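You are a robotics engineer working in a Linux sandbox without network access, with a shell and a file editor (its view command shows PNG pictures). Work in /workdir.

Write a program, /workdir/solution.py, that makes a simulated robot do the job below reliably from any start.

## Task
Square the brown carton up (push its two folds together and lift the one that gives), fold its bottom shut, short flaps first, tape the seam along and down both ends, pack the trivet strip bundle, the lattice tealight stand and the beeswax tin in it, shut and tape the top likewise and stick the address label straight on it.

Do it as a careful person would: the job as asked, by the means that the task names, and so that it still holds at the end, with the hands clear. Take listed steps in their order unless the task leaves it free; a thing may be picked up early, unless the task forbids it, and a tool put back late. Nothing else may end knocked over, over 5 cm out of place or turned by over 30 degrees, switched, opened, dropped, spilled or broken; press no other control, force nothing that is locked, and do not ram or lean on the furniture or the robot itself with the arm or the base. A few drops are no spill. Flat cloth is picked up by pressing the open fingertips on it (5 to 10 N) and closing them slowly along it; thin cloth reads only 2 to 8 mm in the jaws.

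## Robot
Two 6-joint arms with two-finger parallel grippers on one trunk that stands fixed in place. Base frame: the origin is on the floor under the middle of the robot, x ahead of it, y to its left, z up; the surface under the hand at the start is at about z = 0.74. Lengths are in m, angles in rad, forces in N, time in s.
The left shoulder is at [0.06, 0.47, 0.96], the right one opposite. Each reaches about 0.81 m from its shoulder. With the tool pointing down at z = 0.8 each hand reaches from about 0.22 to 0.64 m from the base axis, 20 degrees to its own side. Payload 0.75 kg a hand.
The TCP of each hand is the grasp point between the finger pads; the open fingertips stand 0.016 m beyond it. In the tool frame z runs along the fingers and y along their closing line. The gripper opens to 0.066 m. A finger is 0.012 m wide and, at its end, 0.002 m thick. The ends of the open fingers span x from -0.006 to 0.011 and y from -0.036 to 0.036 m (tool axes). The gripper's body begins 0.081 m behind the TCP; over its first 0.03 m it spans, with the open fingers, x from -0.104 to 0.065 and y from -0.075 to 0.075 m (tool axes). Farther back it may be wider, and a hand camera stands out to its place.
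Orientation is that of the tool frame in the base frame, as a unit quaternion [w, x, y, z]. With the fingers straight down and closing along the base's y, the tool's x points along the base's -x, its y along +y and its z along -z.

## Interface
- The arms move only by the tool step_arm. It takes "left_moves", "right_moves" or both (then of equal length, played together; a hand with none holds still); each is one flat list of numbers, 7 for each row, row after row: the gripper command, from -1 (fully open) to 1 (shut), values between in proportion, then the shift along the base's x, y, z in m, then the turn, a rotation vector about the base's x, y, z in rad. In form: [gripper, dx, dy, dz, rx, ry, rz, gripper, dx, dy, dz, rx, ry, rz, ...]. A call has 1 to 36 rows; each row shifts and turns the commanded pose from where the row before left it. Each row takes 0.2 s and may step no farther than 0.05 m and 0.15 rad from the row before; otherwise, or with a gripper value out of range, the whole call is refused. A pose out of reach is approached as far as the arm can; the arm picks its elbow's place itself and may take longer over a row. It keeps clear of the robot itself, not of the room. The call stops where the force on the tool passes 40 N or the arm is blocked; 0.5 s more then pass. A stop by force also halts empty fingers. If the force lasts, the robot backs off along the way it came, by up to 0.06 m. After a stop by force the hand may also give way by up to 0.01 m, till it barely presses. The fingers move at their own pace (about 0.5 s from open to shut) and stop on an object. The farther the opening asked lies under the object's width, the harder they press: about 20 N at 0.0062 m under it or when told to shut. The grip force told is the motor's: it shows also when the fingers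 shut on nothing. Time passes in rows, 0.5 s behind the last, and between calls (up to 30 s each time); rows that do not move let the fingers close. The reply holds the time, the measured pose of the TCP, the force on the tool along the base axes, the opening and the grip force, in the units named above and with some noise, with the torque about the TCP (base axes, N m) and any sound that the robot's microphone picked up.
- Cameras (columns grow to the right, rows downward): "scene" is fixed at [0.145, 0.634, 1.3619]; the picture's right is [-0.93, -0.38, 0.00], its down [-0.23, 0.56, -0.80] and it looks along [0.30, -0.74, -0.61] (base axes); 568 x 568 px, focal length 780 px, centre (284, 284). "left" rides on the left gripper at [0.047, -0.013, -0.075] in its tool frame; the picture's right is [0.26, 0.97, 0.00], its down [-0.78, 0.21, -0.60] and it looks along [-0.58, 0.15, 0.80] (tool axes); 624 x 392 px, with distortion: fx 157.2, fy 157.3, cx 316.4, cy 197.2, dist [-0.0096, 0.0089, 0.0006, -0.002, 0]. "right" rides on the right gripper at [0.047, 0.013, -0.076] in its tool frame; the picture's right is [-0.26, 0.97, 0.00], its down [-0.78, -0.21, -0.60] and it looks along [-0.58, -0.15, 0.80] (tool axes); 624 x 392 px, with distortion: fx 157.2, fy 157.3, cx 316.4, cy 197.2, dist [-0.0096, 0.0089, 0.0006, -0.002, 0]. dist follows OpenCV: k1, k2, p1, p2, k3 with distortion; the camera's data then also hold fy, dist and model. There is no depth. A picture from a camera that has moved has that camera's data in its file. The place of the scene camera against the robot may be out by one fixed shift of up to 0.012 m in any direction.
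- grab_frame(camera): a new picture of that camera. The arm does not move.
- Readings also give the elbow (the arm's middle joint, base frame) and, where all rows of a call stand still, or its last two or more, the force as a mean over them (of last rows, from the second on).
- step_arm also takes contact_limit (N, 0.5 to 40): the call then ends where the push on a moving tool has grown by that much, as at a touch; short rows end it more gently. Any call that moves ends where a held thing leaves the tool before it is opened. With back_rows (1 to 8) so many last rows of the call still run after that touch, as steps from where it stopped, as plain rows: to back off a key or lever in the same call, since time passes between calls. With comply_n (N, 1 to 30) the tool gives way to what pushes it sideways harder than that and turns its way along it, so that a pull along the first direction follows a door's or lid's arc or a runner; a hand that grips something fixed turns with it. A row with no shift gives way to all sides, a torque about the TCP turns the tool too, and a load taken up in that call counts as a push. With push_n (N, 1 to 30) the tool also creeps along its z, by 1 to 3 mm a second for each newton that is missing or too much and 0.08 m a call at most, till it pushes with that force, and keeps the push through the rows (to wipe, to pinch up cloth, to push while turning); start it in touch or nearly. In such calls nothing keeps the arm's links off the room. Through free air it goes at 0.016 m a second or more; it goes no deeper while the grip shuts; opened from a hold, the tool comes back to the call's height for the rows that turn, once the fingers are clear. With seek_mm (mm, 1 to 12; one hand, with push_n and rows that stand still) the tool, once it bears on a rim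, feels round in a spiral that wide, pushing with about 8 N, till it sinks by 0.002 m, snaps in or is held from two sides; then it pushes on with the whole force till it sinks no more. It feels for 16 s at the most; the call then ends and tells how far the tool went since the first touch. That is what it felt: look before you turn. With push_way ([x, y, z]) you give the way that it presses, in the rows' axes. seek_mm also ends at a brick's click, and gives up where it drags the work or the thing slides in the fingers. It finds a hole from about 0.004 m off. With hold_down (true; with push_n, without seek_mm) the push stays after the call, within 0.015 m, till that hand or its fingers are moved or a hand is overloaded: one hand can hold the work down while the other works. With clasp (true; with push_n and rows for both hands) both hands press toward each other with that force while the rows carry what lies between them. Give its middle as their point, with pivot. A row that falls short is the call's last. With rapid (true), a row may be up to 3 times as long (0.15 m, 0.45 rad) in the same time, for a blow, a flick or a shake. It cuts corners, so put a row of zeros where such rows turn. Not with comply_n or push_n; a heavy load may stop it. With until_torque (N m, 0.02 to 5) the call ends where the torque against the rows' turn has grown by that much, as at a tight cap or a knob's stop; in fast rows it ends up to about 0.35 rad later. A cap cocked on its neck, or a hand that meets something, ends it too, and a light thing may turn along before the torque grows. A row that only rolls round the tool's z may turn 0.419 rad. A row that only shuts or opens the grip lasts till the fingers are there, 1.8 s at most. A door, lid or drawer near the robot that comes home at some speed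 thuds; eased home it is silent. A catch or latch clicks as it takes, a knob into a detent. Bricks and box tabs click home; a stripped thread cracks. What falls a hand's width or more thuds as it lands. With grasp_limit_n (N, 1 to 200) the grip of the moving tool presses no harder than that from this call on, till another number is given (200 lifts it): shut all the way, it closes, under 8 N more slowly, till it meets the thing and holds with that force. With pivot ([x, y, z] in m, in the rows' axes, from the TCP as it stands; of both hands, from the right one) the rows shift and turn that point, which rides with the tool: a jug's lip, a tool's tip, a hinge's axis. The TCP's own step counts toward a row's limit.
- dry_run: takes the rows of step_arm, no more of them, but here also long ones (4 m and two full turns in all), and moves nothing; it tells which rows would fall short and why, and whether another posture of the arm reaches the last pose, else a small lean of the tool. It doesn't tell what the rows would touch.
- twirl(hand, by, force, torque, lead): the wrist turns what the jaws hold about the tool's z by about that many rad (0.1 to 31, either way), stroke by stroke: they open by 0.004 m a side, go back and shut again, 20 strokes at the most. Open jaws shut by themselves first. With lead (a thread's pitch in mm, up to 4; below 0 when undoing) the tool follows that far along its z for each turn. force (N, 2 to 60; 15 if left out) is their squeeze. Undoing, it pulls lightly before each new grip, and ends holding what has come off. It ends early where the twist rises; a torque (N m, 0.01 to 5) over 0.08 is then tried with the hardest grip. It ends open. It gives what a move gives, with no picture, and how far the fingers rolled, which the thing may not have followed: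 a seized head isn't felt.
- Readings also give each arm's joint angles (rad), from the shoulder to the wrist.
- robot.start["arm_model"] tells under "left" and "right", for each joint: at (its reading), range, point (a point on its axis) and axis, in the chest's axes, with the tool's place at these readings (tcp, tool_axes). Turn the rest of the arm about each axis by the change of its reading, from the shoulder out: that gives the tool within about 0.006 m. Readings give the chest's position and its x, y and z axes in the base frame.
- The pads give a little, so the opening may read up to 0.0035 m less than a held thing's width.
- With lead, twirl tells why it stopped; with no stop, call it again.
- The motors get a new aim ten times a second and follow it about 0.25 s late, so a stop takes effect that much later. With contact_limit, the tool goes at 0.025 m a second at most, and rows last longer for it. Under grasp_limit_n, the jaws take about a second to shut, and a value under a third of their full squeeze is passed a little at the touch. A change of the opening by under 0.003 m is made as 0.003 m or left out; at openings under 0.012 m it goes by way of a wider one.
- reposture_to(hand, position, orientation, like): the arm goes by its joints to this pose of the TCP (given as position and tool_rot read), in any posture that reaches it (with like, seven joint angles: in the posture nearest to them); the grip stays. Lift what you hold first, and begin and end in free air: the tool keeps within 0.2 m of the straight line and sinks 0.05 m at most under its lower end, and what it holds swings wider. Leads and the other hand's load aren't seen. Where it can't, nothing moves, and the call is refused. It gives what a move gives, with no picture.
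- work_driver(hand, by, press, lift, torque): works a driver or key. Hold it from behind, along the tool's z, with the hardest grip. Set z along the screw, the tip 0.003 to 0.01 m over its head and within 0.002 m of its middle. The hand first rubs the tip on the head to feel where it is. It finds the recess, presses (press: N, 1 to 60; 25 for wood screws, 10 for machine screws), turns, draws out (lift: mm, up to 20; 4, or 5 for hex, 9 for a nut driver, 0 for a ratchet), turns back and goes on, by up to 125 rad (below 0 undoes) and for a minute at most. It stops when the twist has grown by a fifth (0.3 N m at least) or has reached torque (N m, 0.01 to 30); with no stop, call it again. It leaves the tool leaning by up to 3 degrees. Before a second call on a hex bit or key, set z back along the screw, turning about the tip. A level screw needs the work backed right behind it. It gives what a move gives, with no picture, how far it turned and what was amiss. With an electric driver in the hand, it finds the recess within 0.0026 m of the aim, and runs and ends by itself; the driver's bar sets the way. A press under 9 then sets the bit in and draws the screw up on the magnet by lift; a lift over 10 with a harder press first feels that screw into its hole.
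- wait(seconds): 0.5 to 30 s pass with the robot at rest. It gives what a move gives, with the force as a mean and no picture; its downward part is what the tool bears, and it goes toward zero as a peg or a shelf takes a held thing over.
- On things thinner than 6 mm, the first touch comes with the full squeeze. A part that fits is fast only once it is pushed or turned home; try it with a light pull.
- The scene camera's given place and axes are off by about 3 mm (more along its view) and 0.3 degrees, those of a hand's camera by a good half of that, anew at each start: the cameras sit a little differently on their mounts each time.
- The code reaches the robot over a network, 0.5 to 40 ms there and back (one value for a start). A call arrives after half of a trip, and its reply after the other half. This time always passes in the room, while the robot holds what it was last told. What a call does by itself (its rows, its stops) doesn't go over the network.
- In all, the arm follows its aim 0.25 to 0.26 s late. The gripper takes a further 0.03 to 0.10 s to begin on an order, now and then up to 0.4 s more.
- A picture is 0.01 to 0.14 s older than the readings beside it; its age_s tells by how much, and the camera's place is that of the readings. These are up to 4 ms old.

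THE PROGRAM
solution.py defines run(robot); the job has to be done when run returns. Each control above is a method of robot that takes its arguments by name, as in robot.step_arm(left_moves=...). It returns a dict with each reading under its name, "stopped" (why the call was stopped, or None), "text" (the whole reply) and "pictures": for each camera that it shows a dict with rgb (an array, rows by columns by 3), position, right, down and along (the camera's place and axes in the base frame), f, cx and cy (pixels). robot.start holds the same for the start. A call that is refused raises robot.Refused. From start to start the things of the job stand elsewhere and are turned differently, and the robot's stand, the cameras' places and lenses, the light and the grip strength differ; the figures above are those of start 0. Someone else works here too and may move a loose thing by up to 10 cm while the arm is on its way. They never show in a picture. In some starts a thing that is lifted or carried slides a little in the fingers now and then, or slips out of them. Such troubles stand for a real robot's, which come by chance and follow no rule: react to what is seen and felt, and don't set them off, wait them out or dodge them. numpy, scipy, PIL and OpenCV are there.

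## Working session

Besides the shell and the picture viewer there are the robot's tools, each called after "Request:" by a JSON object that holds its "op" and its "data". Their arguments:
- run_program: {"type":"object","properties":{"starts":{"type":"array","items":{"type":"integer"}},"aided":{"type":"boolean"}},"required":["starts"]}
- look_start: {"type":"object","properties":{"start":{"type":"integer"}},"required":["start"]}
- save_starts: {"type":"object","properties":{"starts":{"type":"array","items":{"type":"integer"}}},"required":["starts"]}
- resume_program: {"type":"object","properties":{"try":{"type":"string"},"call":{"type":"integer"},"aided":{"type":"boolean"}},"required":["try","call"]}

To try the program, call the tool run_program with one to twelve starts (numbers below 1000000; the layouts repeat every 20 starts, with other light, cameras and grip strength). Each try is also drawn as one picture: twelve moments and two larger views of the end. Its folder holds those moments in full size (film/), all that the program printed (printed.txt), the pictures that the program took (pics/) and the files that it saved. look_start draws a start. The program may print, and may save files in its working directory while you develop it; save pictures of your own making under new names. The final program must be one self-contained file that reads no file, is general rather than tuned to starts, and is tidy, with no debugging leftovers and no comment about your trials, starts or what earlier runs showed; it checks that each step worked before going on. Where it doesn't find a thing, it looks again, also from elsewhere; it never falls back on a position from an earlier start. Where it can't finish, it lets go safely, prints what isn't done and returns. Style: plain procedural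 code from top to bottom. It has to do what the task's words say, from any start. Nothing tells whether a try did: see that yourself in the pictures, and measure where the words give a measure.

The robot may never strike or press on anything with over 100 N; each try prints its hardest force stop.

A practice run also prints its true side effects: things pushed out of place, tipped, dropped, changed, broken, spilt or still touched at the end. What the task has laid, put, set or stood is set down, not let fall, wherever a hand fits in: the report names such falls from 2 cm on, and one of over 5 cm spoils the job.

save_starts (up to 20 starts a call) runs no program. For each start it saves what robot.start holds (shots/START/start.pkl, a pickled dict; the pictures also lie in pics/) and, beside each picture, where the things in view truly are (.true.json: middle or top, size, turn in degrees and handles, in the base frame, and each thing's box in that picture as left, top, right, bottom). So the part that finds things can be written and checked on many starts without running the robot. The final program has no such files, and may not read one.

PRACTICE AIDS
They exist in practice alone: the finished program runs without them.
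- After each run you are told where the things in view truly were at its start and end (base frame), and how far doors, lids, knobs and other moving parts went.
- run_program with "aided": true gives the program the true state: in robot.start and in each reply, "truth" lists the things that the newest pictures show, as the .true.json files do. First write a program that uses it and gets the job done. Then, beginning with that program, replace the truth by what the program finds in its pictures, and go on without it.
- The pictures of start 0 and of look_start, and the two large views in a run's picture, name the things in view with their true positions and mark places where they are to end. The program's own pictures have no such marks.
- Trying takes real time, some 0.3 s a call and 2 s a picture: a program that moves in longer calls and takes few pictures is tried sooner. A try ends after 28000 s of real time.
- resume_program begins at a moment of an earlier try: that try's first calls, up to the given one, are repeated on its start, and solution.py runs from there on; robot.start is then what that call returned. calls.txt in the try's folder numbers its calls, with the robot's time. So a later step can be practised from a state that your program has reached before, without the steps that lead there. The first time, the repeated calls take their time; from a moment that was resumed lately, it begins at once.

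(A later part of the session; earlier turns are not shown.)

```bash
cd /workdir; ls; ls dev dev/src; wc -l dev/src/*.py
```

```text
dev
pics
runs
shots
solution.py
start0
dev:
__pycache__
box.py
build
cal.py
cal2.py
cal3.py
cal4.py
cal5.py
crop.py
dry
dry.py
fric.py
kin.py
layouts.pkl
lib0.py
lib1.py
lib2.py
looks.py
looks2.py
maps.py
mont.py
ov.py
p
plot.py
pnp.py
pp
sol.py
src
st.py
stack.py
sv.py
top.py
truth.py
vis.py
w.py

dev/src:
a_geometry.py
b_arm.py
c_vision.py
d_find.py
e_carry.py
f_carton.py
z_run.py
   81 dev/src/a_geometry.py
  312 dev/src/b_arm.py
  326 dev/src/c_vision.py
  149 dev/src/d_find.py
  194 dev/src/e_carry.py
  191 dev/src/f_carton.py
    6 dev/src/z_run.py
 1259 total
```

```bash
cd /workdir; cat dev/src/a_geometry.py dev/src/b_arm.py
```

```text
"""Erects a carton, tapes its bottom, packs three goods, tapes its top and labels it.

The program first calibrates both arms and all cameras on the flat carton. From then on it
fits a model of the carton to the edges in its pictures before and after every step.
Lengths are in m, forces in N, joint angles in rad and all other angles in degrees.
"""
import itertools

import cv2
import numpy as np
from scipy.ndimage import maximum_filter1d
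from scipy.spatial.transform import Rotation

X, Y, Z = np.eye(3)
NIL = np.zeros(3)
TABLE = 0.74


# ---------------------------------------------------------------- geometry

def vec(*values):
    return np.array(values, float)


def unit(v):
    return v / np.linalg.norm(v)


def level(v):
    return v * vec(1, 1, 0)


def cos(angle):
    return np.cos(np.radians(angle))


def sin(angle):
    return np.sin(np.radians(angle))


def wrap(angle, period=360):
    return (angle + period / 2) % period - period / 2


def heading(v):
    return np.degrees(np.arctan2(v[1], v[0]))


def compass(angle):
    return vec(cos(angle), sin(angle), 0)


def rotation(vector):
    return cv2.Rodrigues(np.asarray(vector, float))[0]


def about(axis, angle):
    return rotation(np.radians(angle) * axis)


def turn_between(a, b):
    """The rotation vector, in rad, that takes the axes a to the axes b."""
    return Rotation.from_matrix(b @ a.T).as_rotvec()


def frame(z, x):
    """Axes with the given z whose x lies as near to the given x as it can."""
    z = unit(z)
    y = unit(np.cross(z, x))
    return np.column_stack([np.cross(y, z), y, z])


def blend(a, b, t):
    """The pose that lies the share t of the way from pose a to pose b."""
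    return a[0] + t * (b[0] - a[0]), rotation(t * turn_between(a[1], b[1])) @ a[1]


def shares(n):
    return np.linspace(0, 1, max(int(np.ceil(n)), 1) + 1)[1:]


# ---------------------------------------------------------------- arm model

HANDS = ("left", "right")
SIDE = {"left": 1, "right": -1}
SHOULDER = {"left": vec(0.06, 0.47, 0.96), "right": vec(0.06, -0.47, 0.96)}
JOINT_SIGN = {"left": vec(-1, 1, 1, -1, 1, -1), "right": vec(1, 1, 1, 1, 1, 1)}
LINKS = ((Z, NIL), (Y, vec(0.0595, 0, 0.3)), (Y, 0.2 * Z), (Z, 0.1 * Z), (Y, 0.1 * Z), (Z, 0.1 * Z))
LOWEST = vec(-3.0, -1.78, 0.07, -2.98, -1.78, -2.95)
HIGHEST = vec(3.0, 1.19, 3.07, 2.98, 2.15, 2.95)
STIFFNESS = vec(80, 160, 160, 50, 80, 20)
FRICTION = vec(0.006, 0.0095, 0.008, 0.004, 0.003, 0.005)
SAG = vec(0, -0.016, -0.008, 0, 0, 0)
HOME = {"left": vec(-0.7, -0.1, 1.75), "right": vec(-0.1, -0.2, 1.85)}
OPEN = 0.066
TIP = 0.016


def chain(hand, q):
    """The tool's pose at the joint angles q, and a point and the axis of each joint."""
    p, R = SHOULDER[hand], np.eye(3)
    points, axes = [], []
    for angle, (axis, link) in zip(q, LINKS):
        points.append(p)
        axes.append(R @ axis)
        R = R @ rotation(angle * axis)
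        p = p + R @ link
    return p, R, np.array(points), np.array(axes)


def forward(hand, q):
    return chain(hand, q)[:2]


def jacobian(hand, q):
    p, _, points, axes = chain(hand, q)
    return np.cross(axes, p - points).T


def postures(hand, p, R):
    """The joint angles that reach a pose, one set for each way of bending the wrist."""
    wrist = p - 0.2 * R[:, 2] - SHOULDER[hand]
    upper, offset = np.hypot(0.0595, 0.3), np.arctan2(0.0595, 0.3)
    bend = (wrist @ wrist - upper ** 2 - 0.09) / (0.6 * upper)
    if abs(bend) > 0.95:
        return []
    bend = np.arccos(bend)
    q1 = np.arctan2(wrist[1], wrist[0])
    q2 = np.arccos(unit(wrist)[2]) - np.arctan2(0.3 * np.sin(bend), upper + 0.3 * np.cos(bend))
    M = (rotation(q1 * Z) @ rotation((q2 + bend) * Y)).T @ R
    return [vec(q1, q2 - offset, bend + offset, np.arctan2(s * M[1, 2], s * M[0, 2]),
                s * np.arccos(np.clip(M[2, 2], -1, 1)), np.arctan2(s * M[2, 1], -s * M[2, 0]))
            for s in (1, -1)]


def inverse(hand, p, R, near):
    """The joint angles for a pose that carry on from the posture near, or None."""
    found = [q for q in postures(hand, p, R) if q[4] * near[4] >= 0]
    return near + wrap(found[0] - near, 2 * np.pi) if found else None


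def leeway(hand, poses, q):
    """How far the joints stay from their limits along the poses, from the posture q on."""
    least = np.inf
    for p, R, *_ in poses:
        q = inverse(hand, p, R, q)
        if q is None:
            return -np.inf
        least = min(least, *(q - LOWEST), *(HIGHEST - q), abs(q[4]) - 0.1)
    return least


def best_posture(hand, poses):
    """The posture at the first pose that serves best for all of them, with its merit."""
    rated = [(min(leeway(hand, poses, q), 0.3) + 0.02 * np.sign(q[4]), q)
             for q in postures(hand, *poses[0][:2])]
    return max(rated, key=lambda r: r[0], default=(-np.inf, None))


def tip_at(point, R):
    """The pose that puts the ends of the fingers at a point."""
    return point - TIP * R[:, 2], R


def touching(point, inward, side, lean):
    """The pose that sets the open fingertips on a face, with the camera toward one side.

    A positive lean takes the wrist toward that side too.
    """
    R = frame(cos(lean) * inward - sin(lean) * side, side)
    return point - R @ vec(np.clip(0.0025 + 0.001 * lean, -0.006, 0.011), 0, TIP), R


# ---------------------------------------------------------------- moving
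# An aim is (position, axes, opening, push); what is left out or None stays as it is, except
# that the push goes back to zero. Aims are true poses: the joints' zero errors, sag and
# friction are made up for, and a push is made by commanding the soft joints past the aim.

LINK = {}
ARM = {}


def call(name, **arguments):
    reply = getattr(LINK["robot"], name)(**arguments)
    if "left_position" in reply:
        LINK["reading"] = reply
    return reply


def read_pose(hand):
    w, x, y, z = LINK["reading"][hand + "_tool_rot"]
    return vec(*LINK["reading"][hand + "_position"]), Rotation.from_quat([x, y, z, w]).as_matrix()


def read_joints(hand):
    q = np.delete(LINK["reading"][hand + "_joint angles"], 2) * JOINT_SIGN[hand]
    J = jacobian(hand, q)
    error = read_pose(hand)[0] - forward(hand, q)[0]
    return q + J.T @ np.linalg.solve(J @ J.T + 1e-3 * np.eye(3), error)


def joints(hand):
    return read_joints(hand) + BELIEF["x"][ZERO[hand]]


def pose(hand):
    return forward(hand, joints(hand))


def fingertips(hand):
    p, R = pose(hand)
    return p + TIP * R[:, 2]


def opening(hand):
    return LINK["reading"][hand + "_finger_gap"]


def adopt(hand):
    """Takes the place where the hand has come to rest as its aim."""
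    p, R = pose(hand)
    ARM[hand].update(p=p, R=R, q=joints(hand), push=NIL, way=np.zeros(6), sent=read_pose(hand))


def send(commands, **options):
    """Plays lists of commanded (position, axes, opening), cut into rows that are allowed."""
    rows = {hand: [] for hand in commands}
    for step in zip(*commands.values()):
        ends = [(ARM[hand]["sent"], end) for hand, end in zip(commands, step)]
        count = max(max(np.linalg.norm(b[0] - a[0]) / 0.049,
                        np.linalg.norm(turn_between(a[1], b[1])) / 0.148) for a, b in ends)
        count = len(shares(count))
        for hand, (a, b) in zip(commands, ends):
            row = [1 - 2 * b[2] / OPEN, *(b[0] - a[0]) / count, *turn_between(a[1], b[1]) / count]
            rows[hand] += [row] * count
            ARM[hand]["sent"] = b[:2]
    for first in range(0, len(rows[hand]), 36):
        moves = {h + "_moves": np.ravel(r[first:first + 36]).tolist() for h, r in rows.items()}
        reply = call("step_arm", **moves, **options)
        if reply["stopped"] or "out of reach" in reply["text"] or "would meet" in reply["text"]:
            for hand in commands:
                adopt(hand)
            raise RuntimeError(f"a move was cut short ({reply['stopped'] or 'no room'})")
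    return reply


def command(hand):
    """The pose to command so that the hand truly gets to its aim and pushes as wanted."""
    arm = ARM[hand]
    q = arm["q"] - BELIEF["x"][ZERO[hand]] + arm["bias"] + FRICTION * arm["way"]
    return *forward(hand, q + jacobian(hand, arm["q"]).T @ arm["push"] / STIFFNESS), arm["gap"]


def follow(paths, free=True, **options):
    """Plays lists of (joint angles, opening, push). In free air the arms' sag is learnt."""
    count = max(map(len, paths.values()))
    before = {hand: joints(hand) for hand in paths}
    commands = {hand: [] for hand in paths}
    for hand, path in paths.items():
        arm = ARM[hand]
        for q, gap, push in path + path[-1:] * (count - len(path)):
            arm.update(way=np.clip(arm["way"] + (q - arm["q"]) / 0.002, -1, 1), q=q, gap=gap, push=push)
            commands[hand].append(command(hand))
        arm["p"], arm["R"] = forward(hand, q)
    reply = send(commands, **options)
    for hand in paths:
        arm, q = ARM[hand], joints(hand)
        if free and not arm["push"].any():
            moved = np.abs(q - before[hand]) > 0.004
            arm["bias"] = arm["bias"] + 0.5 * np.clip(arm["q"] - q, -0.02, 0.02) * moved
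    return reply


def complete(hand, aim):
    arm = ARM[hand]
    given = itertools.zip_longest(aim, (arm["p"], arm["R"], arm["gap"], NIL))
    return tuple(usual if value is None else value for value, usual in given)


def play(paths, **options):
    """Moves the hands through lists of aims, one row for each."""
    steps = {hand: [] for hand in paths}
    for hand, aims in paths.items():
        q = ARM[hand]["q"]
        for p, R, gap, push in (complete(hand, aim) for aim in aims):
            q = inverse(hand, p, R, q)
            if q is None or (q < LOWEST - 0.03).any() or (q > HIGHEST + 0.03).any():
                raise RuntimeError(f"the {hand} hand cannot reach {p.round(2)}")
            steps[hand].append((q, gap, push))
    return follow(steps, **options)


def go(aims, step=0.03, still=0, **options):
    """Moves the hands in straight lines, by at most step a row, then rests for some rows."""
    ends = {hand: (complete(hand, (None, None, None, ARM[hand]["push"])), complete(hand, aim))
            for hand, aim in aims.items()}
    count = max(max(np.linalg.norm(b[0] - a[0]) / step, np.linalg.norm(b[3] - a[3]) / 5,
                    np.linalg.norm(turn_between(a[1], b[1])) / 0.12) for a, b in ends.values())
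    times = [*shares(count)] + [1] * still
    return play({hand: [(*blend(a, b, t), b[2], a[3] + t * (b[3] - a[3])) for t in times]
                 for hand, (a, b) in ends.items()}, **options)


def shift(offsets, **options):
    return go({hand: (ARM[hand]["p"] + offset,) for hand, offset in offsets.items()}, **options)


def settle(*hands, within=0.001, weights=1):
    """Takes out what is left of the hands' errors in free air."""
    for _ in range(3):
        commands = {}
        for hand in hands:
            arm = ARM[hand]
            error = (arm["p"] - pose(hand)[0]) * weights
            if np.abs(error).max() > within:
                J = jacobian(hand, arm["q"])[:, :3]
                change = np.r_[J.T @ np.linalg.solve(J @ J.T + 1e-3 * np.eye(3), error), NIL]
                change *= np.abs(change) > 0.001
                way = np.where(change, np.sign(change), arm["way"])
                arm.update(bias=arm["bias"] + change - 0.15 * FRICTION * (way - arm["way"]), way=way)
                commands[hand] = [command(hand)]
        if not commands:
            return
        send(commands)


def spring(hand):
    """The stiffness of the hand at its aim, in N/m."""
    J = jacobian(hand, ARM[hand]["q"])
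    return np.linalg.inv(J / STIFFNESS @ J.T)


def track(aims, limit, **options):
    """Goes on against a load, pushing as hard as the last step showed to be needed."""
    pushing = {}
    for hand, aim in aims.items():
        push = ARM[hand]["push"] + 0.8 * spring(hand) @ (ARM[hand]["p"] - pose(hand)[0])
        pushing[hand] = (*complete(hand, aim)[:3], push * limit / max(np.linalg.norm(push), limit))
    return go(pushing, free=False, **options)


def reposture(hand, q):
    """Sends a hand in free air to a posture close by, which also renews its commanded pose."""
    arm = ARM[hand]
    arm.update(q=q, push=NIL, way=np.zeros(6))
    arm["p"], arm["R"] = forward(hand, q)
    arm["sent"] = p, R = command(hand)[:2]
    call("reposture_to", hand=hand, position=p.tolist(),
         orientation=np.roll(Rotation.from_matrix(R).as_quat(), 1).tolist(),
         like=np.insert(q * JOINT_SIGN[hand], 2, 0).tolist())


def swing(goals, gaps=None, pace=0.14):
    """Moves the arms by their joints through lists of postures."""
    paths = {}
    for hand, stops in goals.items():
        gap = (gaps or {}).get(hand, ARM[hand]["gap"])
        paths[hand] = [(a + t * (b - a), gap, NIL) for a, b in zip([ARM[hand]["q"]] + stops, stops)
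                       for t in shares(np.abs((b - a) * vec(1.5, 1.5, 1.5, 1, 1, 1)).max() / pace)]
    follow(paths)


def at_home(hand, q):
    return np.r_[HOME[hand], q[3:]]


def travel(goals, gaps=None, pace=0.14):
    """Takes the arms to new postures by way of their high places, where the wrists turn."""
    stops = {hand: [at_home(hand, ARM[hand]["q"])] for hand in goals}
    for hand, q in goals.items():
        if q[4] * ARM[hand]["q"][4] < 0:
            straight = at_home(hand, (q + ARM[hand]["q"]) / 2)
            straight[4] = -0.2 * np.sign(q[4])
            swing({hand: stops[hand] + [straight]}, pace=pace)
            reposture(hand, straight * vec(1, 1, 1, 1, -1, 1))
            stops[hand] = []
    swing({hand: stops[hand] + [at_home(hand, q), q] for hand, q in goals.items()}, gaps, pace)


def reach(plans, **options):
    """Travels to the first aim of each hand's plan, in a posture that suits the whole plan."""
    goals = {}
    for hand, aims in plans.items():
        merit, goals[hand] = best_posture(hand, aims)
        if merit < -0.05:
            raise RuntimeError(f"the {hand} hand cannot work at {aims[0][0].round(2)}")
    travel(goals, {hand: complete(hand, aims[0])[2] for hand, aims in plans.items()}, **options)


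def go_home(*hands):
    swing({hand: [at_home(hand, ARM[hand]["q"])] for hand in hands})
```

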